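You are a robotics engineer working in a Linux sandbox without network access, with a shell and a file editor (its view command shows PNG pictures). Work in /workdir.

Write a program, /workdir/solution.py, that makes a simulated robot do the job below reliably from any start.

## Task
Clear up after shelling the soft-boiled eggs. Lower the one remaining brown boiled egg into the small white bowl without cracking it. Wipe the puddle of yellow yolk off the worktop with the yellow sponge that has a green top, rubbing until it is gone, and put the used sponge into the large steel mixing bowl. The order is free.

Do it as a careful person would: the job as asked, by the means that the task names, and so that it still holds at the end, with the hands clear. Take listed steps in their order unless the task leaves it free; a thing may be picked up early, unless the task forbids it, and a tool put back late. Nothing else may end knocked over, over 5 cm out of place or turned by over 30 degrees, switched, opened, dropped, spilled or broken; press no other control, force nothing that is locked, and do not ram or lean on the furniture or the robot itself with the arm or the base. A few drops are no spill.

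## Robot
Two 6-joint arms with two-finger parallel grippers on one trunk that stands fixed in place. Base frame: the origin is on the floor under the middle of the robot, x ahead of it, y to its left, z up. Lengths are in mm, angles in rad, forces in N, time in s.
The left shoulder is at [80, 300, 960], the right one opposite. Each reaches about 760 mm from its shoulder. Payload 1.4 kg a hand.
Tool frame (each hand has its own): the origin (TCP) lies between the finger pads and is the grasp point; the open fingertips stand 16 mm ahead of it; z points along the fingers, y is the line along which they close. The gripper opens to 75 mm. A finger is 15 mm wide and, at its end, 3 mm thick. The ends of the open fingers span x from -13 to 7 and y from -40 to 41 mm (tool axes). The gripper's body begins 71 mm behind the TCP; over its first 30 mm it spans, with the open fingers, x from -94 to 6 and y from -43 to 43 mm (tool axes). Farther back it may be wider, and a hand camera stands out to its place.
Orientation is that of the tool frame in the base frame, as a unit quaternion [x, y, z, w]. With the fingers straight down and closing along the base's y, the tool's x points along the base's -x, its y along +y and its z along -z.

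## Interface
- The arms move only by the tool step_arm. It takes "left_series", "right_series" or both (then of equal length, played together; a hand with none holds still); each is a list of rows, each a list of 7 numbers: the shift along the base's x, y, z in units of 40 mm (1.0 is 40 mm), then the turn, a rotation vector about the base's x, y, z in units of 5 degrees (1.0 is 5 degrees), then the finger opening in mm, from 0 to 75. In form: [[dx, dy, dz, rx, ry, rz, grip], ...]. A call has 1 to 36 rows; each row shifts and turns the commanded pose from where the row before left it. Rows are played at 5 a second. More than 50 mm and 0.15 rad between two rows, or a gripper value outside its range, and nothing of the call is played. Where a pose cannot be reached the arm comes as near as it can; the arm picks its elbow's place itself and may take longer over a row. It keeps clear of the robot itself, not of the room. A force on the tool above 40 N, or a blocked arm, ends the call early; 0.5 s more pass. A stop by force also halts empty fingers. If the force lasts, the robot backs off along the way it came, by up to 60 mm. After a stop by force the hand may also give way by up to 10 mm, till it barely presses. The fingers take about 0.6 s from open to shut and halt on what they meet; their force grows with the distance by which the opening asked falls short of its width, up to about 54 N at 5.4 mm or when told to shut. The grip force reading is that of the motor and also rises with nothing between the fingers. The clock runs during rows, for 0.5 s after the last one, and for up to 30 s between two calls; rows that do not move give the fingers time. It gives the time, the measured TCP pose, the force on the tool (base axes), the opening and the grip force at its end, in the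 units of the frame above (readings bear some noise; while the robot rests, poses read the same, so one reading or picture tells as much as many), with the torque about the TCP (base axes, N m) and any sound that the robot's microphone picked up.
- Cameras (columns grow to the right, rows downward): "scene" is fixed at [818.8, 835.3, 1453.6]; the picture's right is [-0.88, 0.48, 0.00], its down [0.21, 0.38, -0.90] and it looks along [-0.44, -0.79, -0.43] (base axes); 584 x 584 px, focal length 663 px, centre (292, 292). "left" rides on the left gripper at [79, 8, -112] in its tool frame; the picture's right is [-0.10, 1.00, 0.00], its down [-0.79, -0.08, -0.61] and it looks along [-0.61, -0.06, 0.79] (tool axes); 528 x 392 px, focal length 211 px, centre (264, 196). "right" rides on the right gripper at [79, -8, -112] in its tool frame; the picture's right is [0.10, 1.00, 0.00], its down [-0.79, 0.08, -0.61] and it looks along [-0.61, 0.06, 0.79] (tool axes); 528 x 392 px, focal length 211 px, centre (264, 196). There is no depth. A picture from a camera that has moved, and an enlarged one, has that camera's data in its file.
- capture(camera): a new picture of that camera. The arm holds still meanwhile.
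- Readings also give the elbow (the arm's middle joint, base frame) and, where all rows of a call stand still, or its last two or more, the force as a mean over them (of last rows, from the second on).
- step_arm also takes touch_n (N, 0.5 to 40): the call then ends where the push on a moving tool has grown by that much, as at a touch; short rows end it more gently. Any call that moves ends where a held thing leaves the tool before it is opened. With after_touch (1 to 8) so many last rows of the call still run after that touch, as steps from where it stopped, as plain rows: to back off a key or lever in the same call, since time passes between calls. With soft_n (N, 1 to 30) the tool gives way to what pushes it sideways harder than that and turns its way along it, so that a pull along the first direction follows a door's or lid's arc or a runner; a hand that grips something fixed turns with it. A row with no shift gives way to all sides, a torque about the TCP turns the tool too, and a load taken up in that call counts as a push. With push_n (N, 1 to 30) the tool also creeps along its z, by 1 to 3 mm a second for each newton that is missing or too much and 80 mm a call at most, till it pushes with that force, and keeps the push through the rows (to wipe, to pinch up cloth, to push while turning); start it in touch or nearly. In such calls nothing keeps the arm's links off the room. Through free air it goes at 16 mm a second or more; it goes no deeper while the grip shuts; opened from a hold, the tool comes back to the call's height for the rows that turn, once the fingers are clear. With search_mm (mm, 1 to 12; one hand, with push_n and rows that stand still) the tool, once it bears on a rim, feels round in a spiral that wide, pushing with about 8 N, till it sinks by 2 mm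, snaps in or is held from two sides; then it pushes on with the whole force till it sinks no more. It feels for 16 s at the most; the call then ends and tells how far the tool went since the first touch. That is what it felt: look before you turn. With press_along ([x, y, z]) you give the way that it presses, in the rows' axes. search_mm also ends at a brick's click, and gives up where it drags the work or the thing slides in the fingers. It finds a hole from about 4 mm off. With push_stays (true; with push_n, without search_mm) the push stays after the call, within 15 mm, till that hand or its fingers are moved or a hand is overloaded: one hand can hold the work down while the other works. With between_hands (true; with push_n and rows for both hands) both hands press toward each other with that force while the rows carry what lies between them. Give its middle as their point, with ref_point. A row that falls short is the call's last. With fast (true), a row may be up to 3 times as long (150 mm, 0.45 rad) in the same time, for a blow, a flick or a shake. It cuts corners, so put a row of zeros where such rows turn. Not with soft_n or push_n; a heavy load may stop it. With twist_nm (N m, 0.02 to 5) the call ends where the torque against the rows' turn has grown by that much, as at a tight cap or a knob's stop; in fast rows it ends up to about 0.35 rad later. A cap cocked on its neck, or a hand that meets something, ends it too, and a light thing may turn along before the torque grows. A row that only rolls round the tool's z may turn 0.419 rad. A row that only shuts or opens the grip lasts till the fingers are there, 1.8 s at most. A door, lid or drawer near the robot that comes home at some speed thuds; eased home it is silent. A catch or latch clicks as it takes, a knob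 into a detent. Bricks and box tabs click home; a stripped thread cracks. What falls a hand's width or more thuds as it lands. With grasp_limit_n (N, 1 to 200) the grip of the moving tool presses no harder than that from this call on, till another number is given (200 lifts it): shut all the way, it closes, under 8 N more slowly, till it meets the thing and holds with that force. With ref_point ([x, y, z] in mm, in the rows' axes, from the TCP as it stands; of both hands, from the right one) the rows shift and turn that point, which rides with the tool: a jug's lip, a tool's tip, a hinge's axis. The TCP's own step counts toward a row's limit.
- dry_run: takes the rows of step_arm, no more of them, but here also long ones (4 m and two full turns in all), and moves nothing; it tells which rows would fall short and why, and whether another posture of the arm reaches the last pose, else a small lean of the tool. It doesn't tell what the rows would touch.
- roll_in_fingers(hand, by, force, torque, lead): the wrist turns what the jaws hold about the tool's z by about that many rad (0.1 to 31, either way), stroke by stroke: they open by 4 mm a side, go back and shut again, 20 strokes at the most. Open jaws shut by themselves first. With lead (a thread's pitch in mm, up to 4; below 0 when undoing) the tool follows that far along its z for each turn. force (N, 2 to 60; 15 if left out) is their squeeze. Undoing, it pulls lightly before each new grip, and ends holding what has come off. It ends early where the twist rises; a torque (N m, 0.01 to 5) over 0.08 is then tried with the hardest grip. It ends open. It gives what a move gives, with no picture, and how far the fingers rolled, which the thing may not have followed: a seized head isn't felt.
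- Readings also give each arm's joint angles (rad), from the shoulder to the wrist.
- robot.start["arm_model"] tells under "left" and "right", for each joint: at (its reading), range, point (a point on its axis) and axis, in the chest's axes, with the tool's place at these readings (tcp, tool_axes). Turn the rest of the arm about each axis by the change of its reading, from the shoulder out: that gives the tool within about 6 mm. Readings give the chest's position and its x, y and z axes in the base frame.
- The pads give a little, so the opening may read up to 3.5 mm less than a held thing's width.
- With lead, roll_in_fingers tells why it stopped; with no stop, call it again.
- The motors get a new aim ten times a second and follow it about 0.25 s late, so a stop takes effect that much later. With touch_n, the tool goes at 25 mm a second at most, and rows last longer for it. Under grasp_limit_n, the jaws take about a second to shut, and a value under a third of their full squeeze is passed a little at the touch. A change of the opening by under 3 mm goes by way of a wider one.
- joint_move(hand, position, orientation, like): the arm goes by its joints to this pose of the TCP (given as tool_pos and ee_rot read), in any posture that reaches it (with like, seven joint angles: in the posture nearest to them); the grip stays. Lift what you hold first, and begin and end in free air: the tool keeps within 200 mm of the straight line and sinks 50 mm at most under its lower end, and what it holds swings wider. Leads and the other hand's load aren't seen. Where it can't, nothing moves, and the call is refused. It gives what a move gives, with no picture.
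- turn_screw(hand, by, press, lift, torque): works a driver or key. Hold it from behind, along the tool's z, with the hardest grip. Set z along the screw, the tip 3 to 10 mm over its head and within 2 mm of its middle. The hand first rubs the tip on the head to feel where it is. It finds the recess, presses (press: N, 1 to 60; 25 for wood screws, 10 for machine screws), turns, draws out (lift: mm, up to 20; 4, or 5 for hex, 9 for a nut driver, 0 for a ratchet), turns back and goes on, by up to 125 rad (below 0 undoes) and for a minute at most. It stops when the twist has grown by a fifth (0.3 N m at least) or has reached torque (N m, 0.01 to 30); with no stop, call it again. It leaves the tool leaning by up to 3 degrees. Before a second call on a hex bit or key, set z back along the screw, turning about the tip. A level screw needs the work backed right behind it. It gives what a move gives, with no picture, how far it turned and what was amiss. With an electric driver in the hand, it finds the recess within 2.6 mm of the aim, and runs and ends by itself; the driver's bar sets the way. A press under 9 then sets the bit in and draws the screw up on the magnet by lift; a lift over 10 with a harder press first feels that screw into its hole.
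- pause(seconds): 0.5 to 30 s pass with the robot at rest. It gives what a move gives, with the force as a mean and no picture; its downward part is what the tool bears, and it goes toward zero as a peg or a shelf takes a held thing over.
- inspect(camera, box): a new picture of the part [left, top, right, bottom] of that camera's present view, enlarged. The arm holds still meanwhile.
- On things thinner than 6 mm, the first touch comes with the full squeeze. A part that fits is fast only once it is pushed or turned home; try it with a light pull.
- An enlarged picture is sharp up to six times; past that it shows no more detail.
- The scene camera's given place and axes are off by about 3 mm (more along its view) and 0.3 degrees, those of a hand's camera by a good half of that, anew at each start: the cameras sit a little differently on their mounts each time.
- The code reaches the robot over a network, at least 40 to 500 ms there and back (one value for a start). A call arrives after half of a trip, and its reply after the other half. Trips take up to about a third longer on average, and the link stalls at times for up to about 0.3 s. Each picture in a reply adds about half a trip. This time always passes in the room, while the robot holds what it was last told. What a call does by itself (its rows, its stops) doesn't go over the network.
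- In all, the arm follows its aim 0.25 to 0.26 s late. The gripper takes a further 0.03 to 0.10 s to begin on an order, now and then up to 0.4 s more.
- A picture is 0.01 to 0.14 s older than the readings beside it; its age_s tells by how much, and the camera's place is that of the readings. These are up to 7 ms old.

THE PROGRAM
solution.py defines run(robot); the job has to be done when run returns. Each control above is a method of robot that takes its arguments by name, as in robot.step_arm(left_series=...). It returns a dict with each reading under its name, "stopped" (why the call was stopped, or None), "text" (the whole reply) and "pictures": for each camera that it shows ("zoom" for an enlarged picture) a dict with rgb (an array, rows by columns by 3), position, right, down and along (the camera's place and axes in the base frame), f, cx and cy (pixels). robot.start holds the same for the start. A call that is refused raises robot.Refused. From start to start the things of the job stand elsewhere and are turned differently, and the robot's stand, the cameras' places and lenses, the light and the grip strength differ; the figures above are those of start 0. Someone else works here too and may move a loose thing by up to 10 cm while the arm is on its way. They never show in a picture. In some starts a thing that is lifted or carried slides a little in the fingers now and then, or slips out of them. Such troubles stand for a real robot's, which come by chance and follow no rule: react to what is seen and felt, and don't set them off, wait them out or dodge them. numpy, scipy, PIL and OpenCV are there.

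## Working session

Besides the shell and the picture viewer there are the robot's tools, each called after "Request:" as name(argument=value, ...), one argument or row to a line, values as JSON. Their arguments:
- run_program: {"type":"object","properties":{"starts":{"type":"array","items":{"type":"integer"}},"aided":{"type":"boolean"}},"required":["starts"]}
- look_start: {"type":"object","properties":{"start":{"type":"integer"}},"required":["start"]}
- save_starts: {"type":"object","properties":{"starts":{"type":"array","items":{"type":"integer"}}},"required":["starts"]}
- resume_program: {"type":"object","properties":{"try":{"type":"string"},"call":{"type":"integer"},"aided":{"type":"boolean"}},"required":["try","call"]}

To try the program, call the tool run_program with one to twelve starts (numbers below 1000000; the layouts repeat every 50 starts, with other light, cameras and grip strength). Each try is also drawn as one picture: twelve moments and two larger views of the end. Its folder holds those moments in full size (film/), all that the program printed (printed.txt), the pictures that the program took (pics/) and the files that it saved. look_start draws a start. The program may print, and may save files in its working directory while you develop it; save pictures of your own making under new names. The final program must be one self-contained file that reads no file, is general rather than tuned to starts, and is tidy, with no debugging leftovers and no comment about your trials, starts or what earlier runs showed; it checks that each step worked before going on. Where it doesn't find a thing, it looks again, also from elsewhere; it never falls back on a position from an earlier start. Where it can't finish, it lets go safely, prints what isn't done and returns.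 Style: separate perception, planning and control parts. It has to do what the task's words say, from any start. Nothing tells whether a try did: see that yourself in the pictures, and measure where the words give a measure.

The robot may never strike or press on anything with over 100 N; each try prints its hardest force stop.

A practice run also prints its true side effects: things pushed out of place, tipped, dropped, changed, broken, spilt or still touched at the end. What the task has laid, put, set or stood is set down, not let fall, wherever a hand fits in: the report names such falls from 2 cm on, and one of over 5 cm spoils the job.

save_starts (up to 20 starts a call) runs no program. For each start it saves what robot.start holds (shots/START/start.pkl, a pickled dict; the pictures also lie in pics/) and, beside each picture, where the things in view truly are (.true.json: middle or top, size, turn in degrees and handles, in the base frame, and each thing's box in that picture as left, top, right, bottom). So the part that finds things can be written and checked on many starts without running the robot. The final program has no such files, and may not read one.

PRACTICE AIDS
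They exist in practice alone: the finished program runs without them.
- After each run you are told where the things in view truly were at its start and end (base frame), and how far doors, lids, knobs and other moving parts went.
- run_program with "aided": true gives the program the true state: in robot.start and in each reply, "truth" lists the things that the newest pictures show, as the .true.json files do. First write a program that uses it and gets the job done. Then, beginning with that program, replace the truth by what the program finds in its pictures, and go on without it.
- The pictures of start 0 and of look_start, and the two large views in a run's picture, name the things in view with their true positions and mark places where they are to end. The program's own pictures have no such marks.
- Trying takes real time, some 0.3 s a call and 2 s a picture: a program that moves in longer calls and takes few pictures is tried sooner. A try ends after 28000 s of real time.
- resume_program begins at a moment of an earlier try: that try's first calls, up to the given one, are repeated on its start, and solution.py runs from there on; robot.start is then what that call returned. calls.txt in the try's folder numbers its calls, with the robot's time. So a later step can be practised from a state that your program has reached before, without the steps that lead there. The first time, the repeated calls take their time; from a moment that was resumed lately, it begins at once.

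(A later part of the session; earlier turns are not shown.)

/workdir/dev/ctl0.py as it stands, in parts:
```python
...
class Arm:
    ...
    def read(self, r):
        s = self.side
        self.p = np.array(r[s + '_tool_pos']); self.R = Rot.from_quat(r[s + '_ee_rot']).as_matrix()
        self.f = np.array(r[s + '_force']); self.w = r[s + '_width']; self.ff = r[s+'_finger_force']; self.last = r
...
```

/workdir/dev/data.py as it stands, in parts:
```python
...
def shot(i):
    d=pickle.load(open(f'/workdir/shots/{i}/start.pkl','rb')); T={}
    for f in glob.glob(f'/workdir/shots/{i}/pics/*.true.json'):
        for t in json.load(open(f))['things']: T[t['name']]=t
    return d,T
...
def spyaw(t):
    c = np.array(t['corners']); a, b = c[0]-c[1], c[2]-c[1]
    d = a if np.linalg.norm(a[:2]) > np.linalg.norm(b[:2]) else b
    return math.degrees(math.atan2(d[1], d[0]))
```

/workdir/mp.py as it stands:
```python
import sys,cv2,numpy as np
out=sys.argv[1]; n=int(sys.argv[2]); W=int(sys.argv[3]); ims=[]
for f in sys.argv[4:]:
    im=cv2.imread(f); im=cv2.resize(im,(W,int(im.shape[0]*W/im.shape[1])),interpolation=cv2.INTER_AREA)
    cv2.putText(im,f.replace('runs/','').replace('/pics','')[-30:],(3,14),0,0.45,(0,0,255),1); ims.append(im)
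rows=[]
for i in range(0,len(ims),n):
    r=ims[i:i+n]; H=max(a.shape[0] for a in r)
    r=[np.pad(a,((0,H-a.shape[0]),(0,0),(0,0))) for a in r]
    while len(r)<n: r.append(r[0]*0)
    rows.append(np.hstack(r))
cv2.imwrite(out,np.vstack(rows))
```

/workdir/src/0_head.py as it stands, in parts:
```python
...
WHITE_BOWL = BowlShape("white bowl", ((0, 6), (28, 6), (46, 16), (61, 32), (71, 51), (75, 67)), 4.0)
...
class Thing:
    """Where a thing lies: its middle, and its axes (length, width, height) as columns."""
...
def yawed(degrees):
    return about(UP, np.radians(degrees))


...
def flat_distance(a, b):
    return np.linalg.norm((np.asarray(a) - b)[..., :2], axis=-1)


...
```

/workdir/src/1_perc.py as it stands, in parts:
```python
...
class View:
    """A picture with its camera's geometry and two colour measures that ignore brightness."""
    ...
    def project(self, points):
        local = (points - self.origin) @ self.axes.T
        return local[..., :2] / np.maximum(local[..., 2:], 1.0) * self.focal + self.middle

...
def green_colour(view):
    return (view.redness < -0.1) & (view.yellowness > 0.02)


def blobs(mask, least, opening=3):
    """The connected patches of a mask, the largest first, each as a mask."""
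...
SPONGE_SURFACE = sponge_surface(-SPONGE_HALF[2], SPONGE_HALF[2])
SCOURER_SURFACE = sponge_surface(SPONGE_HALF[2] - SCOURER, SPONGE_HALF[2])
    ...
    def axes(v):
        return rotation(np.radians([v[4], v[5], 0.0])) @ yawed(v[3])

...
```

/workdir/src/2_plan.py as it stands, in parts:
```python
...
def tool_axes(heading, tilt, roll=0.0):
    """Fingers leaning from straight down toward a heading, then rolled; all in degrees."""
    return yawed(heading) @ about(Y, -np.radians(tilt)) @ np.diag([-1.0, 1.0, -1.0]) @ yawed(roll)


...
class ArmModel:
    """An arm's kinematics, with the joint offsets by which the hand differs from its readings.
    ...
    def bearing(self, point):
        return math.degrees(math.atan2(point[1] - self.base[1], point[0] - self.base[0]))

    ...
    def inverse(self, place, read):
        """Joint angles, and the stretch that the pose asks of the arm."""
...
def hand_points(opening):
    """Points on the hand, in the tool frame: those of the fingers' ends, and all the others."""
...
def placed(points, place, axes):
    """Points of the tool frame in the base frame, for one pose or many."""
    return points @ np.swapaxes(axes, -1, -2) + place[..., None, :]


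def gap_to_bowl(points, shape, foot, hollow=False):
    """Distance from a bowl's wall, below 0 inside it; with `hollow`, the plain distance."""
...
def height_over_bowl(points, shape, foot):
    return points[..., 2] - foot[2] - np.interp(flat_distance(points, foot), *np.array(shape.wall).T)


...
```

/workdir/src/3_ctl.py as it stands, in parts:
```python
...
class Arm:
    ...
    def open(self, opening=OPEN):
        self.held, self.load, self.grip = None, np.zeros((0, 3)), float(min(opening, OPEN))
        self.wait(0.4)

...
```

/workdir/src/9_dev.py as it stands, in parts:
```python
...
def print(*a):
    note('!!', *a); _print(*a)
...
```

```bash
cd /workdir && cat > solution.py <<'E'
import numpy as np
def run(robot):
    def show(r):
        t=[t['centre'] for t in r.get('truth',[]) if 'egg' in t['name']]
        print(r['clock'], r['left_tool_pos'], r['left_width'], r['left_finger_force'], r['left_force'], r.get('heard'), t)
    show(robot.start)
    r=robot.step_arm(left_series=[[0]*6+[65.8]]*2); show(r)
    r=robot.capture(camera='left'); show(r)
E
python3 mp.py tmp/a.png 3 528 runs/006_start1/pics/016_left.png runs/006_start1/pics/025_left.png runs/006_start1/pics/034_left.png
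```

```text
(no output)
```

Request:
resume_program(
  try="006_start1",
  call=23,
  aided=true,
)

```text
start 1: the program crashed; ended at 44 s after 2 calls; force stops 0; side effects: boiled egg broken; egg bowl is still touched; sponge was laid on the spill, not wiped over it; picture: runs/007_start1/film.png
truly, at the start (base frame, mm): boiled egg middle [560.0, 187.0, 920.0], turned -70.0 degrees; cereal bowl middle [609.0, 382.0, 934.0], turned 4.0 degrees; sponge middle [608.0, -102.0, 916.0]; steel mixing bowl middle [560.0, -372.0, 950.0], turned -60.0 degrees; back left burner knob middle [769.0, 147.0, 916.0], turned to 0.0 degrees (shut 0.0, open 150.0); front left burner knob middle [769.0, 81.0, 916.0], turned to 0.0 degrees (shut 0.0, open 150.0); top narrow unit drawer middle [790.0, 475.0, 778.0], slid to 0.0 (shut 0.0, open 660.0)
truly, at the end (base frame, mm): cereal bowl middle [609.0, 383.0, 934.0], turned 4.0 degrees; sponge middle [608.0, -102.0, 916.0]; steel mixing bowl middle [560.0, -372.0, 950.0], turned -60.0 degrees; striped tea towel middle [866.0, 480.0, 911.0], its own corners [[738.0, 564.0, 903.0], [733.0, 548.0, 908.0], [736.0, 545.0, 915.0], [751.0, 562.0, 917.0]], 27% lying open; back left burner knob middle [769.0, 147.0, 916.0], turned to 0.0 degrees (shut 0.0, open 150.0); small burner cap middle [898.0, 218.0, 935.0], turned -90.0 degrees; small burner crown middle [898.0, 219.0, 926.0], turned -90.0 degrees; front left burner knob middle [769.0, 81.0, 916.0], turned to 0.0 degrees (shut 0.0, open 150.0); middle burner knob middle [769.0, 15.0, 916.0], turned to 0.0 degrees (shut 0.0, open 150.0); left pan support middle [1007.0, 225.0, 927.0], turned -89.0 degrees
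truly, parts that move: back left burner knob turns from 0 (shut) to 150 (open) degrees: 0 at the start, 0 to 0 on the way, 0 at the end; front left burner knob turns from 0 (shut) to 150 (open) degrees: 0 at the start, 0 to 0 on the way, 0 at the end; top narrow unit drawer slides from 0 (shut) to 660 (open) mm: 0 at the start, 0 to 0 on the way, 0 at the end; middle burner knob turns from 0 (shut) to 150 (open) degrees: 0 at the start, 0 to 0 on the way, 0 at the end; front right burner knob turns from 0 (shut) to 150 (open) degrees: 0 at the start, 0 to 0 on the way, 0 at the end; back right burner knob turns from 0 (shut) to 150 (open) degrees: 0 at the start, 0 to 0 on the way, 0 at the end; top wide unit pan drawer slides from 0 (shut) to 660 (open) mm: 0 at the start, 0 to 0 on the way, 0 at the end; second narrow unit drawer slides from 0 (shut) to 660 (open) mm: 0 at the start, 0 to 0 on the way, 0 at the end
41.5 [627.9, 385.0, 932.2] 56.8 7.0 [-3.8, -0.4, 1.1] None [[631.0, 387.0, 935.0]]
42.9 [628.0, 384.5, 932.3] 65.8 0.1 [-1.8, -0.8, -0.1] crash [[6245.0, -4922.0, -60002.0]]
Traceback (most recent call last):
  File "solution.py", line 8, in run
    r=robot.capture(camera='left'); show(r)
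                                    ~~~~^^^
  File "solution.py", line 5, in show
    print(r['clock'], r['left_tool_pos'], r['left_width'], r['left_finger_force'], r['left_force'], r.get('heard'), t)
          ~^^^^^^^^^
KeyError: 'clock'
```

View /workdir/tmp/a.png

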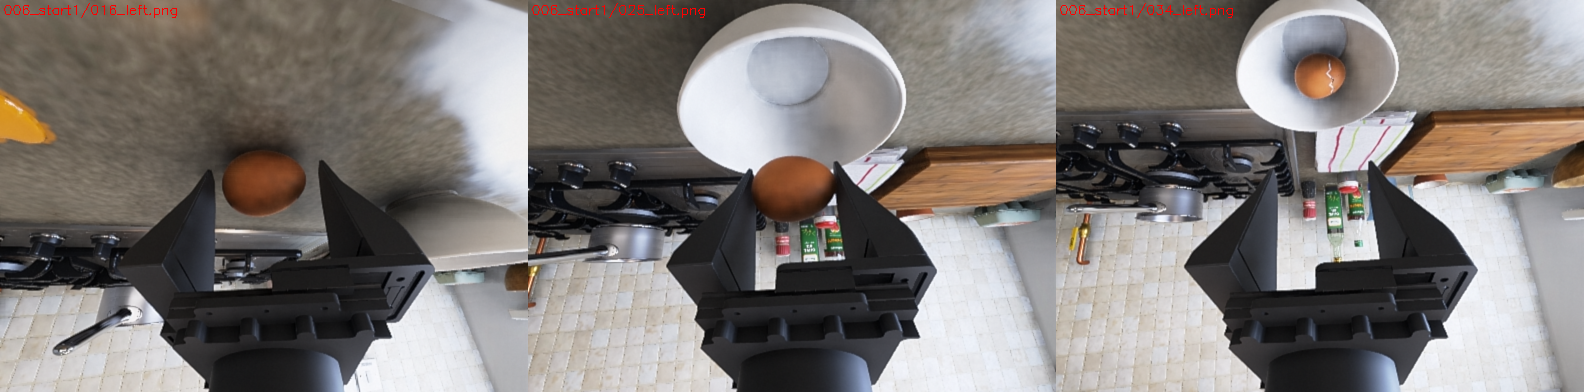

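```bash
cd /workdir && cat > solution.py <<'E'
import numpy as np
def run(robot):
    def show(r,tag=''):
        t=[t['centre'] for t in r.get('truth',[]) if 'egg' in t['name'] or 'cereal' in t['name']]
        print(tag,r['clock'], r['left_tool_pos'], r['left_width'], r['left_finger_force'], r['left_force'], r.get('heard'), r['stopped'], t)
        return r
    show(robot.start)
    for i in range(8):
        show(robot.step_arm(left_series=[[0,0,-3/40,0,0,0,0]]), -3*(i+1))
    show(robot.step_arm(left_series=[[0]*6+[65.8]]*2),'open')
    show(robot.step_arm(left_series=[[0]*6+[65.8]]*2),'open')
    for n in (7,10,14,18,22,26,30,36,44,54):
        r=show(robot.step_arm(left_series=[[0]*6+[0]]*4,grasp_limit_n=n),f'grip {n}')
        if r.get('heard'): break
E
```

```text
(no output)
```

Request:
resume_program(
  try="006_start1",
  call=23,
  aided=true,
)

```text
start 1: the program ran to its end; ended at 70 s after 20 calls; force stops 0; side effects: egg bowl is still touched; boiled egg is still touched; sponge was laid on the spill, not wiped over it; picture: runs/008_start1/film.png
truly, at the start (base frame, mm): boiled egg middle [560.0, 187.0, 920.0], turned -70.0 degrees; cereal bowl middle [609.0, 382.0, 934.0], turned 4.0 degrees; sponge middle [608.0, -102.0, 916.0]; steel mixing bowl middle [560.0, -372.0, 950.0], turned -60.0 degrees; back left burner knob middle [769.0, 147.0, 916.0], turned to 0.0 degrees (shut 0.0, open 150.0); front left burner knob middle [769.0, 81.0, 916.0], turned to 0.0 degrees (shut 0.0, open 150.0); top narrow unit drawer middle [790.0, 475.0, 778.0], slid to 0.0 (shut 0.0, open 660.0)
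truly, at the end (base frame, mm): boiled egg middle [635.0, 388.0, 928.0], turned 1.0 degrees; cereal bowl middle [621.0, 386.0, 934.0], turned 2.0 degrees; sponge middle [608.0, -102.0, 916.0]; steel mixing bowl middle [560.0, -372.0, 950.0], turned -60.0 degrees; striped tea towel middle [866.0, 480.0, 911.0], its own corners [[738.0, 564.0, 903.0], [733.0, 548.0, 908.0], [736.0, 545.0, 915.0], [751.0, 562.0, 917.0]], 27% lying open; back left burner knob middle [769.0, 147.0, 916.0], turned to 0.0 degrees (shut 0.0, open 150.0); small burner crown middle [898.0, 219.0, 926.0], turned -90.0 degrees; small burner cap middle [898.0, 218.0, 935.0], turned -90.0 degrees; front left burner knob middle [769.0, 81.0, 916.0], turned to 0.0 degrees (shut 0.0, open 150.0); middle burner knob middle [769.0, 15.0, 916.0], turned to 0.0 degrees (shut 0.0, open 150.0); left pan support middle [1007.0, 225.0, 927.0], turned -89.0 degrees; kitchen timer middle [1065.0, 505.0, 917.0], turned -75.0 degrees; kitchen timer dial middle [1065.0, 505.0, 948.0], turned to 0.0 degrees (shut 0.0, open 355.0)
truly, parts that move: back left burner knob turns from 0 (shut) to 150 (open) degrees: 0 at the start, 0 to 0 on the way, 0 at the end; front left burner knob turns from 0 (shut) to 150 (open) degrees: 0 at the start, 0 to 0 on the way, 0 at the end; top narrow unit drawer slides from 0 (shut) to 660 (open) mm: 0 at the start, 0 to 0 on the way, 0 at the end; middle burner knob turns from 0 (shut) to 150 (open) degrees: 0 at the start, 0 to 0 on the way, 0 at the end; kitchen timer dial turns from 0 (shut) to 355 (open) degrees: 0 at the start, 0 to 0 on the way, 0 at the end
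 41.5 [627.9, 385.0, 932.2] 56.8 7.0 [-3.8, -0.4, 1.1] None None [[631.0, 387.0, 935.0], [609.0, 382.0, 934.0]]
-3 42.5 [628.5, 385.1, 929.7] 56.6 7.3 [0.2, 0.3, 1.6] None None [[631.0, 387.0, 933.0], [609.0, 382.0, 934.0]]
-6 43.5 [630.7, 385.5, 929.5] 56.6 6.5 [6.7, 0.6, 4.6] None None [[633.0, 388.0, 933.0], [610.0, 383.0, 934.0]]
-9 44.6 [631.2, 385.5, 929.4] 56.6 6.9 [5.1, 0.9, 4.9] None None [[634.0, 388.0, 933.0], [610.0, 383.0, 934.0]]
-12 45.6 [631.6, 385.8, 929.4] 56.6 7.2 [5.6, 0.5, 5.6] None None [[635.0, 388.0, 933.0], [610.0, 384.0, 934.0]]
-15 46.6 [633.3, 385.9, 929.2] 56.6 6.8 [5.5, 0.5, 5.9] None None [[636.0, 388.0, 933.0], [611.0, 384.0, 934.0]]
-18 47.7 [634.1, 386.1, 928.9] 56.6 6.6 [5.7, 0.8, 6.8] None None [[637.0, 388.0, 933.0], [612.0, 384.0, 934.0]]
-21 48.8 [634.3, 386.0, 928.8] 56.6 6.3 [3.6, 0.5, 6.7] None None [[637.0, 388.0, 933.0], [613.0, 384.0, 934.0]]
-24 49.8 [636.6, 386.4, 928.5] 56.6 6.7 [5.2, -0.1, 5.9] None None [[639.0, 389.0, 933.0], [615.0, 385.0, 934.0]]
open 51.3 [638.9, 386.5, 930.4] 65.6 0.1 [2.8, 0.5, 5.9] None None [[634.0, 388.0, 928.0], [620.0, 386.0, 934.0]]
open 52.5 [638.9, 386.4, 930.4] 65.6 0.1 [2.7, 0.8, 6.9] None None [[634.0, 388.0, 928.0], [620.0, 386.0, 934.0]]
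grip 7 54.7 [638.8, 386.1, 927.0] 56.3 6.9 [-1.9, -0.4, 6.1] None None [[634.0, 388.0, 928.0], [620.0, 386.0, 934.0]]
grip 10 56.3 [638.8, 386.1, 927.0] 56.3 7.1 [-2.3, 0.2, 4.2] None None [[634.0, 388.0, 928.0], [620.0, 386.0, 934.0]]
grip 14 57.9 [638.9, 386.1, 927.0] 56.2 10.6 [3.6, -0.3, 6.1] None None [[634.0, 388.0, 928.0], [620.0, 386.0, 934.0]]
grip 18 59.5 [638.9, 386.0, 927.1] 56.2 16.8 [3.9, 0.5, 6.4] None None [[634.0, 388.0, 928.0], [620.0, 386.0, 934.0]]
grip 22 61.2 [639.0, 386.1, 927.1] 56.0 22.5 [4.5, 0.1, 5.6] None None [[634.0, 388.0, 928.0], [620.0, 386.0, 934.0]]
grip 26 62.8 [639.1, 386.1, 927.1] 56.0 22.1 [3.2, -0.2, 5.0] None None [[635.0, 388.0, 928.0], [620.0, 386.0, 934.0]]
grip 30 64.5 [639.2, 386.0, 927.0] 55.9 28.8 [-6.6, -0.4, 2.0] None None [[635.0, 388.0, 928.0], [620.0, 386.0, 934.0]]
grip 36 66.1 [639.3, 386.4, 927.0] 55.8 34.5 [1.3, -0.1, 6.0] None None [[635.0, 388.0, 928.0], [621.0, 386.0, 934.0]]
grip 44 67.7 [639.3, 386.4, 927.1] 55.8 34.1 [2.1, 0.6, 4.1] None None [[635.0, 388.0, 928.0], [621.0, 386.0, 934.0]]
grip 54 69.4 [639.5, 386.2, 927.2] 55.6 57.6 [4.3, 1.1, 5.9] None None [[635.0, 388.0, 928.0], [621.0, 386.0, 934.0]]
```

```bash
cd /workdir && cat > solution.py <<'E'
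import numpy as np
def run(robot):
    def show(r,tag=''):
        t=[t['centre'] for t in r.get('truth',[]) if 'egg' in t['name'] or 'cereal' in t['name']]
        print(tag,r['clock'], r['left_tool_pos'], r['left_width'], r['left_finger_force'], r['left_force'], r.get('heard'), r['stopped'], t)
        return r, t
    def mv(d,g,tag,n=1):
        return show(robot.step_arm(left_series=[[*(np.array(d)/40/n).tolist(),0,0,0,g]]*n),tag)
    show(robot.start)
    mv((-8,-2,0),0,'back'); mv((-6,-1,0),0,'back'); mv((-6,-1,0),0,'back')
    for i in range(3): mv((0,0,-4),0,'down')
    up=0
    for h in (1,2,3,4,5,6,8,10,13,16):
        for i in range(20):
            r,t=mv((0,0,2),0,'up'); up+=2
            if t[0][2]>=928+h: break
        r,t=mv((0,0,0),63,f'open {h}',2)
        if r.get('heard'): break
        mv((0,0,-up),63,'down',3)
        mv((0,0,0),0,'grip',4)
        up=max(up-8,0)
        mv((0,0,up),0,'up',2)
E
```

```text
(no output)
```

Request:
resume_program(
  try="006_start1",
  call=23,
  aided=true,
)

```text
start 1: the program crashed; ended at 151 s after 90 calls; force stops 0; side effects: egg bowl is still touched; boiled egg is still touched; sponge was laid on the spill, not wiped over it; picture: runs/009_start1/film.png
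truly, at the start (base frame, mm): boiled egg middle [560.0, 187.0, 920.0], turned -70.0 degrees; cereal bowl middle [609.0, 382.0, 934.0], turned 4.0 degrees; sponge middle [608.0, -102.0, 916.0]; steel mixing bowl middle [560.0, -372.0, 950.0], turned -60.0 degrees; back left burner knob middle [769.0, 147.0, 916.0], turned to 0.0 degrees (shut 0.0, open 150.0); front left burner knob middle [769.0, 81.0, 916.0], turned to 0.0 degrees (shut 0.0, open 150.0); top narrow unit drawer middle [790.0, 475.0, 778.0], slid to 0.0 (shut 0.0, open 660.0)
truly, at the end (base frame, mm): boiled egg middle [592.0, 384.0, 928.0], turned 28.0 degrees; cereal bowl middle [614.0, 385.0, 934.0], turned 5.0 degrees; sponge middle [608.0, -102.0, 916.0]; steel mixing bowl middle [560.0, -372.0, 950.0], turned -60.0 degrees; striped tea towel middle [866.0, 480.0, 911.0], its own corners [[738.0, 564.0, 903.0], [733.0, 548.0, 908.0], [736.0, 545.0, 915.0], [751.0, 562.0, 917.0]], 27% lying open; back left burner knob middle [769.0, 147.0, 916.0], turned to 0.0 degrees (shut 0.0, open 150.0); small burner crown middle [898.0, 219.0, 926.0], turned -90.0 degrees; small burner cap middle [898.0, 218.0, 935.0], turned -90.0 degrees; front left burner knob middle [769.0, 81.0, 916.0], turned to 0.0 degrees (shut 0.0, open 150.0); middle burner knob middle [769.0, 15.0, 916.0], turned to 0.0 degrees (shut 0.0, open 150.0); left pan support middle [1007.0, 225.0, 927.0], turned -89.0 degrees
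truly, parts that move: back left burner knob turns from 0 (shut) to 150 (open) degrees: 0 at the start, 0 to 0 on the way, 0 at the end; front left burner knob turns from 0 (shut) to 150 (open) degrees: 0 at the start, 0 to 0 on the way, 0 at the end; top narrow unit drawer slides from 0 (shut) to 660 (open) mm: 0 at the start, 0 to 0 on the way, 0 at the end; middle burner knob turns from 0 (shut) to 150 (open) degrees: 0 at the start, 0 to 0 on the way, 0 at the end
-1.5] None None [[582.0, 386.0, 928.0], [605.0, 385.0, 934.0]]
up 134.2 [616.7, 382.1, 1019.5] 0.0 35.9 [-6.1, -1.5, -1.6] None None [[582.0, 386.0, 928.0], [605.0, 385.0, 934.0]]
up 135.2 [617.7, 381.8, 1020.3] 0.0 36.9 [0.6, -0.7, 0.5] None None [[582.0, 386.0, 928.0], [605.0, 385.0, 934.0]]
up 136.2 [617.5, 382.0, 1023.7] 0.0 36.1 [3.2, 1.5, 0.2] None None [[582.0, 386.0, 928.0], [605.0, 385.0, 934.0]]
up 137.2 [616.5, 381.5, 1024.3] 0.0 36.2 [-4.2, -0.2, -1.0] None None [[582.0, 386.0, 928.0], [605.0, 385.0, 934.0]]
up 138.3 [616.7, 381.6, 1027.6] 0.0 36.4 [-2.9, -0.7, 0.1] None None [[582.0, 386.0, 928.0], [605.0, 385.0, 934.0]]
up 139.3 [616.7, 381.6, 1027.6] 0.0 36.6 [-2.5, -0.4, 0.4] None None [[582.0, 386.0, 928.0], [605.0, 385.0, 934.0]]
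up 140.3 [615.7, 381.3, 1029.8] 0.0 36.4 [-4.9, 0.0, -0.4] None None [[582.0, 386.0, 928.0], [605.0, 385.0, 934.0]]
up 141.4 [615.1, 381.0, 1029.9] 0.0 35.8 [-3.9, -0.9, -0.6] None None [[582.0, 386.0, 928.0], [605.0, 385.0, 934.0]]
up 142.4 [615.0, 381.0, 1030.2] 0.0 36.8 [-3.2, 0.3, -0.5] None None [[582.0, 386.0, 928.0], [605.0, 385.0, 934.0]]
up 143.5 [613.8, 380.8, 1035.6] 0.0 36.6 [-2.9, -0.7, -0.8] None None [[582.0, 386.0, 928.0], [605.0, 385.0, 934.0]]
up 144.5 [612.3, 381.4, 1037.4] 0.0 36.6 [-1.8, -0.1, 0.3] None None [[582.0, 386.0, 928.0], [605.0, 385.0, 934.0]]
open 4 146.1 [612.3, 381.0, 1019.3] 62.9 0.0 [4.6, 0.2, -0.7] None None [[582.0, 386.0, 928.0], [605.0, 385.0, 934.0]]
down 147.6 [622.4, 383.6, 933.1] 62.5 0.0 [4.8, 1.1, 5.9] None None [[605.0, 388.0, 929.0], [614.0, 385.0, 934.0]]
grip 150.2 [616.3, 382.5, 922.7] 47.5 6.5 [-3.7, -0.8, 0.2] None None [[592.0, 384.0, 928.0], [614.0, 385.0, 934.0]]
Traceback (most recent call last):
  File "solution.py", line 22, in run
    mv((0,0,up),0,'up',2)
    ~~^^^^^^^^^^^^^^^^^^^
  File "solution.py", line 8, in mv
    return show(robot.step_arm(left_series=[[*(np.array(d)/40/n).tolist(),0,0,0,g]]*n),tag)
                ~~~~~~~~~~~~~~^^^^^^^^^^^^^^^^^^^^^^^^^^^^^^^^^^^^^^^^^^^^^^^^^^^^^^^^
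Refused: row 1 steps farther than a row can; nothing moved
```

```bash
cd /workdir && head -60 runs/009_start1/printed.txt
```

```text
 41.5 [627.9, 385.0, 932.2] 56.8 7.0 [-3.8, -0.4, 1.1] None None [[631.0, 387.0, 935.0], [609.0, 382.0, 934.0]]
back 42.5 [627.1, 384.4, 929.3] 56.6 6.5 [9.3, 1.1, 3.3] None None [[630.0, 387.0, 932.0], [609.0, 382.0, 934.0]]
back 43.5 [621.0, 383.2, 926.8] 56.6 6.5 [11.3, 1.3, 3.0] None None [[624.0, 385.0, 930.0], [609.0, 382.0, 934.0]]
back 44.6 [615.8, 381.7, 926.5] 56.8 6.5 [9.1, 1.6, 2.9] None None [[619.0, 384.0, 929.0], [609.0, 382.0, 934.0]]
down 45.6 [616.7, 382.5, 925.8] 56.8 7.5 [9.6, 0.8, 3.0] None None [[620.0, 384.0, 929.0], [609.0, 382.0, 934.0]]
down 46.6 [617.9, 382.4, 925.3] 56.8 6.6 [5.9, 0.5, 2.6] None None [[621.0, 385.0, 929.0], [609.0, 382.0, 934.0]]
down 47.7 [618.7, 382.1, 924.9] 56.8 7.1 [8.6, 0.0, 4.9] None None [[621.0, 385.0, 928.0], [609.0, 382.0, 934.0]]
up 48.8 [618.6, 381.9, 924.9] 56.8 6.8 [3.0, 0.3, 2.3] None None [[621.0, 385.0, 928.0], [609.0, 382.0, 934.0]]
up 49.8 [618.6, 382.3, 924.9] 56.8 6.6 [3.3, 0.1, 0.5] None None [[621.0, 385.0, 928.0], [609.0, 382.0, 934.0]]
up 50.9 [618.3, 383.0, 924.7] 56.8 7.1 [-5.5, -0.4, -1.5] None None [[621.0, 385.0, 928.0], [609.0, 382.0, 934.0]]
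up 51.9 [617.9, 382.1, 925.0] 56.8 7.2 [-0.3, 0.4, -1.5] None None [[621.0, 385.0, 928.0], [609.0, 382.0, 934.0]]
up 53.0 [614.6, 381.9, 925.2] 56.8 7.0 [-2.8, -0.6, -2.5] None None [[617.0, 384.0, 928.0], [609.0, 382.0, 934.0]]
up 54.0 [611.6, 381.3, 925.2] 56.8 7.1 [-4.2, -1.2, -1.7] None None [[615.0, 384.0, 928.0], [609.0, 382.0, 934.0]]
up 55.1 [609.4, 381.1, 925.3] 56.8 6.7 [-4.4, -1.5, -1.9] None None [[612.0, 383.0, 928.0], [609.0, 382.0, 934.0]]
up 56.1 [608.1, 380.5, 926.2] 56.8 7.1 [-10.8, -1.2, -3.2] None None [[611.0, 383.0, 929.0], [609.0, 382.0, 934.0]]
open 1 57.5 [609.9, 381.1, 931.5] 62.6 0.1 [-1.7, -0.3, -1.4] None None [[622.0, 386.0, 930.0], [609.0, 382.0, 934.0]]
down 59.0 [614.5, 381.4, 925.2] 62.5 0.1 [3.2, 0.7, 2.9] None None [[603.0, 384.0, 930.0], [609.0, 382.0, 934.0]]
grip 61.9 [620.0, 381.9, 925.9] 24.8 0.7 [3.7, 0.6, 0.6] None stopped in row 1 (left hand): the held thing left the tool; the commanded pose is now the measured one [[584.0, 383.0, 929.0], [608.0, 382.0, 934.0]]
up 63.3 [619.9, 381.9, 931.4] 0.0 41.5 [5.3, 0.7, -0.5] None None [[582.0, 386.0, 928.0], [605.0, 383.0, 934.0]]
up 64.3 [618.9, 382.4, 930.9] 0.0 42.0 [-8.7, -0.5, -2.7] None None [[582.0, 386.0, 928.0], [605.0, 383.0, 934.0]]
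up 65.3 [617.9, 381.6, 932.5] 0.0 42.1 [-6.2, -1.2, -3.8] None None [[582.0, 386.0, 928.0], [605.0, 383.0, 934.0]]
up 66.4 [618.0, 381.6, 935.6] 0.0 41.8 [-3.8, -0.9, -1.0] None None [[582.0, 386.0, 928.0], [605.0, 383.0, 934.0]]
up 67.4 [617.9, 381.8, 937.7] 0.0 41.9 [-4.3, -1.3, -1.2] None None [[582.0, 386.0, 928.0], [605.0, 383.0, 934.0]]
up 68.4 [617.5, 380.9, 937.7] 0.0 41.9 [-7.4, -0.7, -2.2] None None [[582.0, 386.0, 928.0], [605.0, 383.0, 934.0]]
up 69.4 [617.1, 382.0, 939.7] 0.0 41.9 [3.7, 0.2, -0.1] None None [[582.0, 386.0, 928.0], [605.0, 383.0, 934.0]]
up 70.5 [617.4, 381.2, 942.5] 0.0 41.4 [-6.1, -0.6, -2.1] None None [[582.0, 386.0, 928.0], [605.0, 383.0, 934.0]]
up 71.5 [618.0, 381.4, 946.3] 0.0 41.6 [-6.1, 0.1, -2.4] None None [[582.0, 386.0, 928.0], [605.0, 383.0, 934.0]]
up 72.5 [617.7, 381.4, 947.9] 0.0 42.0 [-0.8, -0.2, -0.7] None None [[582.0, 386.0, 928.0], [605.0, 383.0, 934.0]]
up 73.5 [617.4, 381.6, 948.1] 0.0 41.8 [-3.3, -1.4, -2.3] None None [[582.0, 386.0, 928.0], [605.0, 383.0, 934.0]]
up 74.5 [616.8, 381.8, 950.0] 0.0 42.5 [-4.0, 0.0, -2.5] None None [[582.0, 386.0, 928.0], [605.0, 383.0, 934.0]]
up 75.6 [616.8, 381.7, 952.5] 0.0 41.8 [-4.8, -0.5, -2.7] None None [[582.0, 386.0, 928.0], [605.0, 383.0, 934.0]]
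up 76.6 [618.0, 381.9, 957.5] 0.0 41.4 [-4.8, 0.2, -1.9] None None [[582.0, 386.0, 928.0], [605.0, 383.0, 934.0]]
up 77.6 [617.0, 381.5, 957.1] 0.0 41.3 [-3.7, -0.5, -1.7] None None [[582.0, 386.0, 928.0], [605.0, 383.0, 934.0]]
up 78.7 [616.9, 381.8, 959.2] 0.0 41.8 [-4.5, -1.5, -3.0] None None [[582.0, 386.0, 928.0], [605.0, 383.0, 934.0]]
up 79.7 [617.2, 381.8, 962.4] 0.0 41.5 [-5.2, -0.3, -2.6] None None [[582.0, 386.0, 928.0], [605.0, 383.0, 934.0]]
up 80.8 [617.3, 382.1, 965.7] 0.0 41.6 [-5.8, -0.9, -2.3] None None [[582.0, 386.0, 928.0], [605.0, 383.0, 934.0]]
up 81.9 [618.6, 382.3, 971.6] 0.0 42.0 [-6.1, -1.2, -2.8] None None [[582.0, 386.0, 928.0], [605.0, 383.0, 934.0]]
up 82.9 [617.5, 382.0, 971.4] 0.0 41.7 [-5.9, -1.5, -2.7] None None [[582.0, 386.0, 928.0], [605.0, 383.0, 934.0]]
up 84.0 [617.6, 382.2, 973.8] 0.0 41.9 [-6.7, -1.4, -2.3] None None [[582.0, 386.0, 928.0], [605.0, 383.0, 934.0]]
open 2 85.7 [617.5, 382.0, 975.7] 63.2 0.0 [-6.1, -0.6, -2.1] None None [[582.0, 386.0, 928.0], [605.0, 383.0, 934.0]]
down 87.1 [619.2, 381.9, 927.8] 63.2 0.1 [7.1, 0.6, 4.7] None None [[585.0, 386.0, 930.0], [606.0, 383.0, 934.0]]
grip 92.3 [622.0, 382.2, 925.8] 0.0 44.0 [-0.6, -0.1, -0.1] None None [[581.0, 385.0, 929.0], [604.0, 384.0, 934.0]]
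up 93.6 [617.3, 382.4, 962.3] 0.0 44.9 [-7.1, -2.0, -3.7] None None [[581.0, 385.0, 929.0], [604.0, 384.0, 934.0]]
up 94.7 [617.3, 381.9, 965.8] 0.0 44.5 [-6.0, -0.4, -1.5] None None [[581.0, 385.0, 929.0], [604.0, 384.0, 934.0]]
up 95.7 [617.8, 381.9, 969.5] 0.0 44.6 [-5.6, -1.2, -1.8] None None [[581.0, 385.0, 929.0], [604.0, 384.0, 934.0]]
up 96.7 [618.0, 381.9, 972.8] 0.0 44.2 [-6.6, -1.1, -2.1] None None [[581.0, 385.0, 929.0], [604.0, 384.0, 934.0]]
up 97.8 [617.2, 381.7, 972.8] 0.0 44.3 [-5.7, -1.2, -1.9] None None [[581.0, 385.0, 929.0], [604.0, 384.0, 934.0]]
up 98.8 [617.2, 381.9, 976.0] 0.0 44.2 [-10.6, -2.2, -4.4] None None [[581.0, 385.0, 929.0], [604.0, 384.0, 934.0]]
up 99.8 [617.4, 382.4, 979.7] 0.0 44.2 [-7.6, -1.3, -1.6] None None [[581.0, 385.0, 929.0], [604.0, 384.0, 934.0]]
up 100.9 [617.5, 382.1, 981.5] 0.0 44.7 [-8.0, -1.7, -4.0] None None [[581.0, 385.0, 929.0], [604.0, 384.0, 934.0]]
up 102.0 [617.7, 382.0, 984.2] 0.0 44.5 [-7.7, -2.2, -2.7] None None [[581.0, 385.0, 929.0], [604.0, 384.0, 934.0]]
up 103.0 [617.7, 382.1, 985.5] 0.0 44.2 [-7.4, -1.5, -2.7] None None [[581.0, 385.0, 929.0], [604.0, 384.0, 934.0]]
up 104.0 [617.9, 382.0, 987.2] 0.0 44.8 [-7.5, -1.2, -2.5] None None [[581.0, 385.0, 929.0], [604.0, 384.0, 934.0]]
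up 105.0 [617.9, 382.1, 989.6] 0.0 44.7 [-7.9, -1.6, -3.4] None None [[581.0, 385.0, 929.0], [604.0, 384.0, 934.0]]
up 106.0 [617.7, 382.2, 989.7] 0.0 44.4 [-5.6, -1.0, -1.6] None None [[581.0, 385.0, 929.0], [604.0, 384.0, 934.0]]
up 107.0 [617.2, 381.7, 992.9] 0.0 44.3 [-10.7, -1.7, -4.7] None None [[581.0, 385.0, 929.0], [604.0, 384.0, 934.0]]
up 108.1 [617.3, 381.6, 995.5] 0.0 44.9 [-7.0, -1.1, -2.9] None None [[581.0, 385.0, 929.0], [604.0, 384.0, 934.0]]
up 109.1 [617.5, 381.7, 997.4] 0.0 44.2 [-6.5, -1.3, -2.8] None None [[581.0, 385.0, 929.0], [604.0, 384.0, 934.0]]
up 110.2 [617.3, 381.4, 1000.3] 0.0 44.8 [-8.7, -0.1, -3.2] None None [[581.0, 385.0, 929.0], [604.0, 384.0, 934.0]]
up 111.2 [617.3, 381.8, 1002.2] 0.0 44.4 [-9.4, -1.3, -3.2] None None [[581.0, 385.0, 929.0], [604.0, 384.0, 934.0]]
```

```bash
cd /workdir && sed -n 60,75p runs/009_start1/printed.txt; cat dev/data.py; cat > dev/load.py <<'E'
import sys,pickle,json,glob
sys.path.insert(0,'/workdir/dev')
def note(*a): pass
exec(''.join(open(f'/workdir/src/{n}').read() for n in ('0_head.py','1_perc.py','2_plan.py')))
np.set_printoptions(precision=1,suppress=True,linewidth=200)
from data import *
def model_of(st,side):
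    j=np.array(st["arm_model"][side]["point"])+st["chest position"]
    return ArmModel(np.array([*j[0,:2],j[1,2]]))
E

```

```text
up 111.2 [617.3, 381.8, 1002.2] 0.0 44.4 [-9.4, -1.3, -3.2] None None [[581.0, 385.0, 929.0], [604.0, 384.0, 934.0]]
up 112.3 [617.4, 381.6, 1003.6] 0.0 44.6 [-8.0, -0.9, -3.0] None None [[581.0, 385.0, 929.0], [604.0, 384.0, 934.0]]
up 113.3 [617.6, 381.9, 1005.5] 0.0 44.0 [-7.4, -1.2, -2.1] None None [[581.0, 385.0, 929.0], [604.0, 384.0, 934.0]]
up 114.4 [617.6, 382.4, 1007.1] 0.0 44.5 [2.7, 0.5, 1.5] None None [[581.0, 385.0, 929.0], [604.0, 384.0, 934.0]]
open 3 116.0 [617.5, 381.8, 1006.2] 63.4 0.1 [0.6, 0.5, 0.9] None None [[581.0, 385.0, 929.0], [604.0, 384.0, 934.0]]
down 117.4 [622.1, 382.3, 928.2] 63.4 0.1 [10.0, 1.7, 4.0] None None [[595.0, 389.0, 930.0], [609.0, 384.0, 934.0]]
grip 122.7 [622.5, 382.5, 925.6] 0.0 36.2 [-1.8, -0.3, -1.1] None None [[581.0, 386.0, 929.0], [605.0, 385.0, 934.0]]
up 123.9 [618.0, 383.2, 1002.2] 0.0 36.5 [-5.3, -0.8, -1.5] None None [[582.0, 386.0, 928.0], [605.0, 385.0, 934.0]]
up 124.9 [616.9, 382.9, 1000.9] 0.0 36.1 [-7.5, -1.9, -2.9] None None [[582.0, 386.0, 928.0], [605.0, 385.0, 934.0]]
up 125.9 [617.0, 382.5, 1003.3] 0.0 36.7 [-12.7, -1.8, -6.4] None None [[582.0, 386.0, 928.0], [605.0, 385.0, 934.0]]
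up 126.9 [617.3, 382.8, 1005.2] 0.0 36.3 [-6.7, -0.8, -3.5] None None [[582.0, 386.0, 928.0], [605.0, 385.0, 934.0]]
up 128.0 [617.8, 382.6, 1006.9] 0.0 36.6 [-9.5, -1.3, -4.7] None None [[582.0, 386.0, 928.0], [605.0, 385.0, 934.0]]
up 129.0 [617.4, 382.0, 1009.8] 0.0 36.7 [-6.4, -1.5, -2.7] None None [[582.0, 386.0, 928.0], [605.0, 385.0, 934.0]]
up 130.0 [617.5, 382.1, 1011.6] 0.0 36.7 [-10.7, -1.5, -4.4] None None [[582.0, 386.0, 928.0], [605.0, 385.0, 934.0]]
up 131.0 [617.4, 382.9, 1013.9] 0.0 36.4 [6.6, 0.3, 2.7] None None [[582.0, 386.0, 928.0], [605.0, 385.0, 934.0]]
up 132.1 [617.0, 382.0, 1014.6] 0.0 36.2 [-12.4, -1.6, -4.9] None None [[582.0, 386.0, 928.0], [605.0, 385.0, 934.0]]
import pickle, json, glob, numpy as np, cv2, math
def shot(i):
    d=pickle.load(open(f'/workdir/shots/{i}/start.pkl','rb')); T={}
    for f in glob.glob(f'/workdir/shots/{i}/pics/*.true.json'):
        for t in json.load(open(f))['things']: T[t['name']]=t
    return d,T
def loadpic(f):
    c=json.load(open(f[:-4]+'.json')); c={k:(np.array(v) if isinstance(v,list) else v) for k,v in c.items()}
    c['rgb']=cv2.imread(f)[:,:,::-1].copy(); return c
def spyaw(t):
    c = np.array(t['corners']); a, b = c[0]-c[1], c[2]-c[1]
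    d = a if np.linalg.norm(a[:2]) > np.linalg.norm(b[:2]) else b
    return math.degrees(math.atan2(d[1], d[0]))
```

```bash
cd /workdir && cat > dev/t_bowl.py <<'E'
exec(open('/workdir/dev/load.py').read())
foot=np.array([600,0,900.])
print('gap of hand (opening 62) by tilt / ahead')
for tilt in range(15,56,5):
    A=tool_axes(0,tilt); row=[]
    for ah in (-8,-4,0,4,8,12,16,20):
        p=foot+(ah,0,28)-A@np.array([-2,0,6.])
        tips,rest=hand_points(62)
        row.append((gap_to_bowl(placed(rest,p,A),WHITE_BOWL,foot,True).min(), height_over_bowl(placed(tips,p,A),WHITE_BOWL,foot).min()))
    print(tilt,np.array(row).T)
for i in range(40):
    st,T=shot(i); m=model_of(st,'left')
    if 'cereal bowl' not in T or 'boiled egg' not in T: continue
    b=np.array(T['cereal bowl']['centre']); b[2]=928; e=np.array(T['boiled egg']['centre'])
    out=[]
    for c in (b,e):
        tl=np.arange(0,70.); A=tool_axes(m.bearing(c),tl); p=c-A@np.array([-2,0,6.])
        s=m.inverse(p,A)[1]
        out+= [round(float(flat_distance(c,m.base))), [int(tl[np.argmax(s<l)]) for l in (490,500,510)]]
    print(i,*out, 'bearing egg', round(m.bearing(e)))
E
python3 dev/t_bowl.py
```

```text
gap of hand (opening 62) by tilt / ahead
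15 [[17.  18.7 20.2 19.8 17.7 15.5 13.3 11.2]
 [ 5.6  6.3  6.7  6.9  6.9  6.6  6.   4.8]]
20 [[14.4 16.3 18.1 19.6 20.7 18.8 16.7 14.7]
 [ 5.4  6.   6.4  6.5  6.4  6.   5.4  4.6]]
25 [[11.7 13.9 15.8 17.6 19.1 20.3 19.9 18. ]
 [ 5.3  5.8  6.1  6.2  6.   5.6  4.9  4. ]]
30 [[ 9.1 11.3 13.1 14.3 15.5 16.8 18.  19. ]
 [ 5.2  5.7  6.   6.   5.7  5.2  4.5  3.5]]
35 [[ 6.4  8.1  8.9 10.1 11.5 13.  14.5 15.8]
 [ 5.3  5.7  5.9  5.8  5.5  4.9  4.1  3.1]]
40 [[ 3.7  4.3  4.3  5.6  7.4  9.3 11.1 12.8]
 [ 5.4  5.8  5.9  5.7  5.3  4.7  3.8  2.8]]
45 [[ 1.   3.6  1.   1.6  3.9  6.2  8.2 10.2]
 [ 5.6  5.9  5.9  5.7  5.2  4.5  3.6  2.5]]
50 [[1.5 1.2 3.7 1.5 0.9 3.3 3.4 4.9]
 [5.9 6.1 6.1 5.8 5.2 4.5 3.5 2.3]]
55 [[1.3 0.8 1.1 2.6 0.6 0.5 1.4 1.1]
 [6.2 6.4 6.3 5.9 5.3 4.5 3.5 2.3]]
0 475 [14, 11, 9] 405 [0, 0, 0] bearing egg -9
1 555 [31, 29, 26] 513 [21, 19, 16] bearing egg -13
2 637 [49, 46, 44] 611 [42, 40, 37] bearing egg -11
3 440 [6, 3, 0] 432 [3, 0, 0] bearing egg -22
4 445 [7, 4, 1] 416 [0, 0, 0] bearing egg -16
5 501 [19, 17, 15] 479 [14, 11, 9] bearing egg -20
6 626 [46, 44, 41] 574 [34, 32, 30] bearing egg -17
7 528 [25, 23, 21] 512 [21, 19, 16] bearing egg -13
8 528 [25, 23, 21] 574 [34, 32, 30] bearing egg -17
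9 474 [14, 11, 9] 543 [28, 25, 23] bearing egg -23
10 478 [15, 12, 10] 513 [21, 19, 16] bearing egg -13
11 481 [15, 13, 10] 543 [28, 25, 23] bearing egg -23
12 468 [12, 10, 7] 544 [28, 25, 23] bearing egg -23
13 426 [2, 0, 0] 405 [0, 0, 0] bearing egg -9
14 490 [17, 15, 12] 500 [18, 16, 14] bearing egg -1
15 417 [0, 0, 0] 432 [3, 0, 0] bearing egg -22
16 608 [42, 40, 38] 573 [34, 32, 29] bearing egg -17
17 550 [30, 28, 25] 512 [21, 19, 16] bearing egg -13
18 446 [7, 5, 2] 405 [0, 0, 0] bearing egg -9
19 615 [44, 41, 39] 574 [34, 32, 30] bearing egg -17
20 470 [13, 10, 8] 544 [28, 25, 23] bearing egg -23
21 439 [6, 3, 0] 368 [0, 0, 0] bearing egg -18
22 478 [14, 12, 9] 513 [21, 19, 16] bearing egg -13
23 487 [16, 14, 12] 464 [10, 8, 5] bearing egg -14
24 491 [17, 15, 12] 512 [21, 19, 16] bearing egg -13
25 465 [11, 9, 6] 405 [0, 0, 0] bearing egg -9
26 481 [15, 13, 10] 543 [28, 25, 23] bearing egg -23
27 322 [0, 0, 0] 386 [0, 0, 0] bearing egg -25
28 463 [11, 9, 6] 416 [0, 0, 0] bearing egg -16
29 434 [4, 2, 0] 416 [0, 0, 0] bearing egg -16
30 549 [30, 27, 25] 513 [21, 19, 16] bearing egg -13
31 504 [20, 18, 15] 543 [28, 25, 23] bearing egg -23
32 483 [15, 13, 10] 453 [8, 5, 3] bearing egg -28
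33 564 [33, 30, 28] 574 [34, 32, 30] bearing egg -16
34 569 [34, 32, 29] 513 [21, 19, 16] bearing egg -13
35 525 [25, 22, 20] 543 [28, 25, 23] bearing egg -23
36 492 [18, 15, 13] 479 [14, 11, 9] bearing egg -20
37 449 [8, 5, 2] 416 [0, 0, 0] bearing egg -16
38 553 [30, 28, 26] 513 [21, 19, 16] bearing egg -13
39 564 [33, 30, 28] 513 [21, 19, 16] bearing egg -13
```

```bash
cd /workdir && P=runs/006_start1/pics; python3 mp.py tmp/a.png 3 600 $P/051_right.png $P/056_right.png $P/060_right.png $P/072_right.png $P/087_right.png $P/102_zoom.png
```

```text
(no output)
```

View /workdir/tmp/a.png

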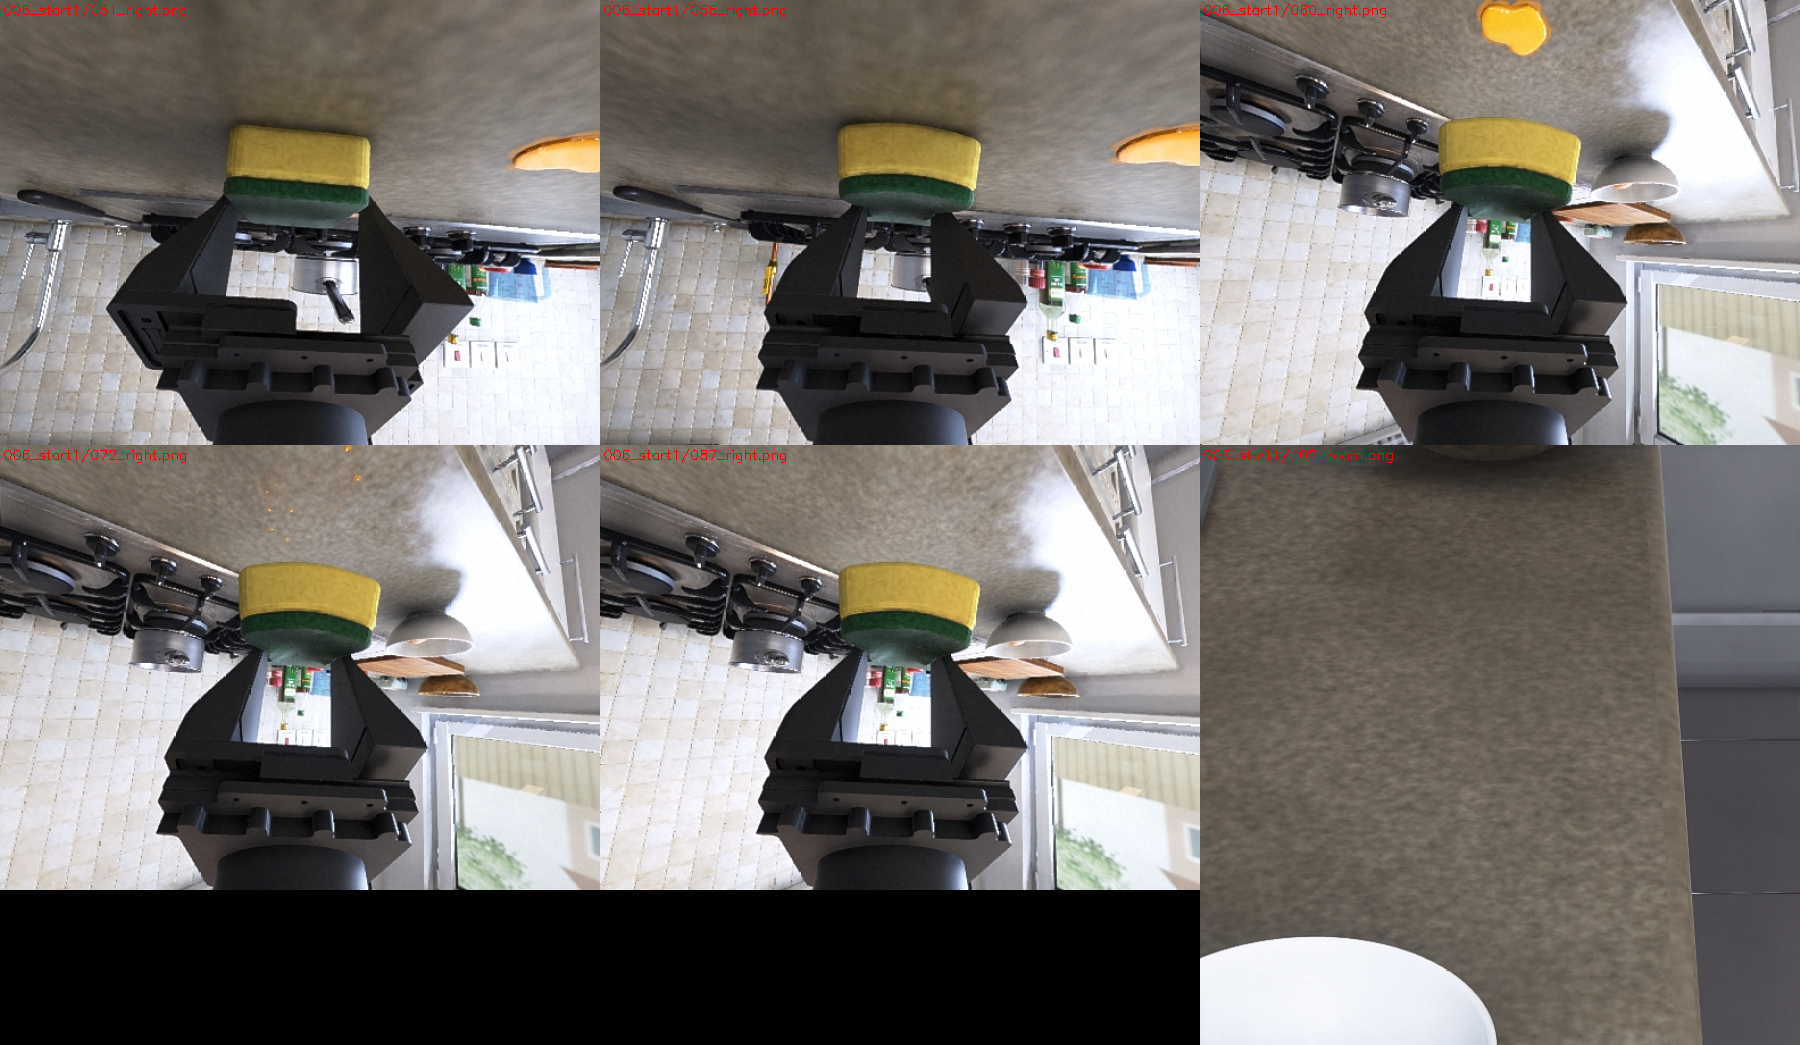

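```bash
cd /workdir && cat > dev/t_sp.py <<'E'
exec(open('/workdir/dev/load.py').read())
ims=[]
for k in (6,7,8,9,10):
    d=pickle.load(open(f'runs/006_start1/view{k:02d}.pkl','rb')); v=View(d); t=d['truth']['sponge']
    S=4; im=cv2.resize(v.rgb,None,fx=S,fy=S,interpolation=cv2.INTER_CUBIC)
    m=blobs(green_colour(v),80)[0]
    cs,_=cv2.findContours(cv2.resize(m.astype(np.uint8),None,fx=S,fy=S,interpolation=cv2.INTER_NEAREST),cv2.RETR_EXTERNAL,cv2.CHAIN_APPROX_NONE)
    cv2.drawContours(im,cs,-1,(255,0,255),1)
    th=Thing(np.array(t['centre']),yawed(spyaw(t)))
    for surf in (SCOURER_SURFACE,SPONGE_SURFACE):
        p=(v.project(surf@th.axes.T+th.centre)+.5)*S
        cv2.polylines(im,[cv2.convexHull(p.astype(np.int32))],True,(0,255,255),1)
    c=((v.project(th.centre)+.5)*S).astype(int)
    im=cv2.copyMakeBorder(im,300,300,320,320,cv2.BORDER_CONSTANT)[c[1]:c[1]+600,c[0]:c[0]+640]
    ims.append(im)
ims.append(ims[0]*0)
cv2.imwrite('tmp/a.png',np.vstack([np.hstack(ims[:3]),np.hstack(ims[3:])])[...,::-1])
E
python3 dev/t_sp.py
```

```text
(no output)
```

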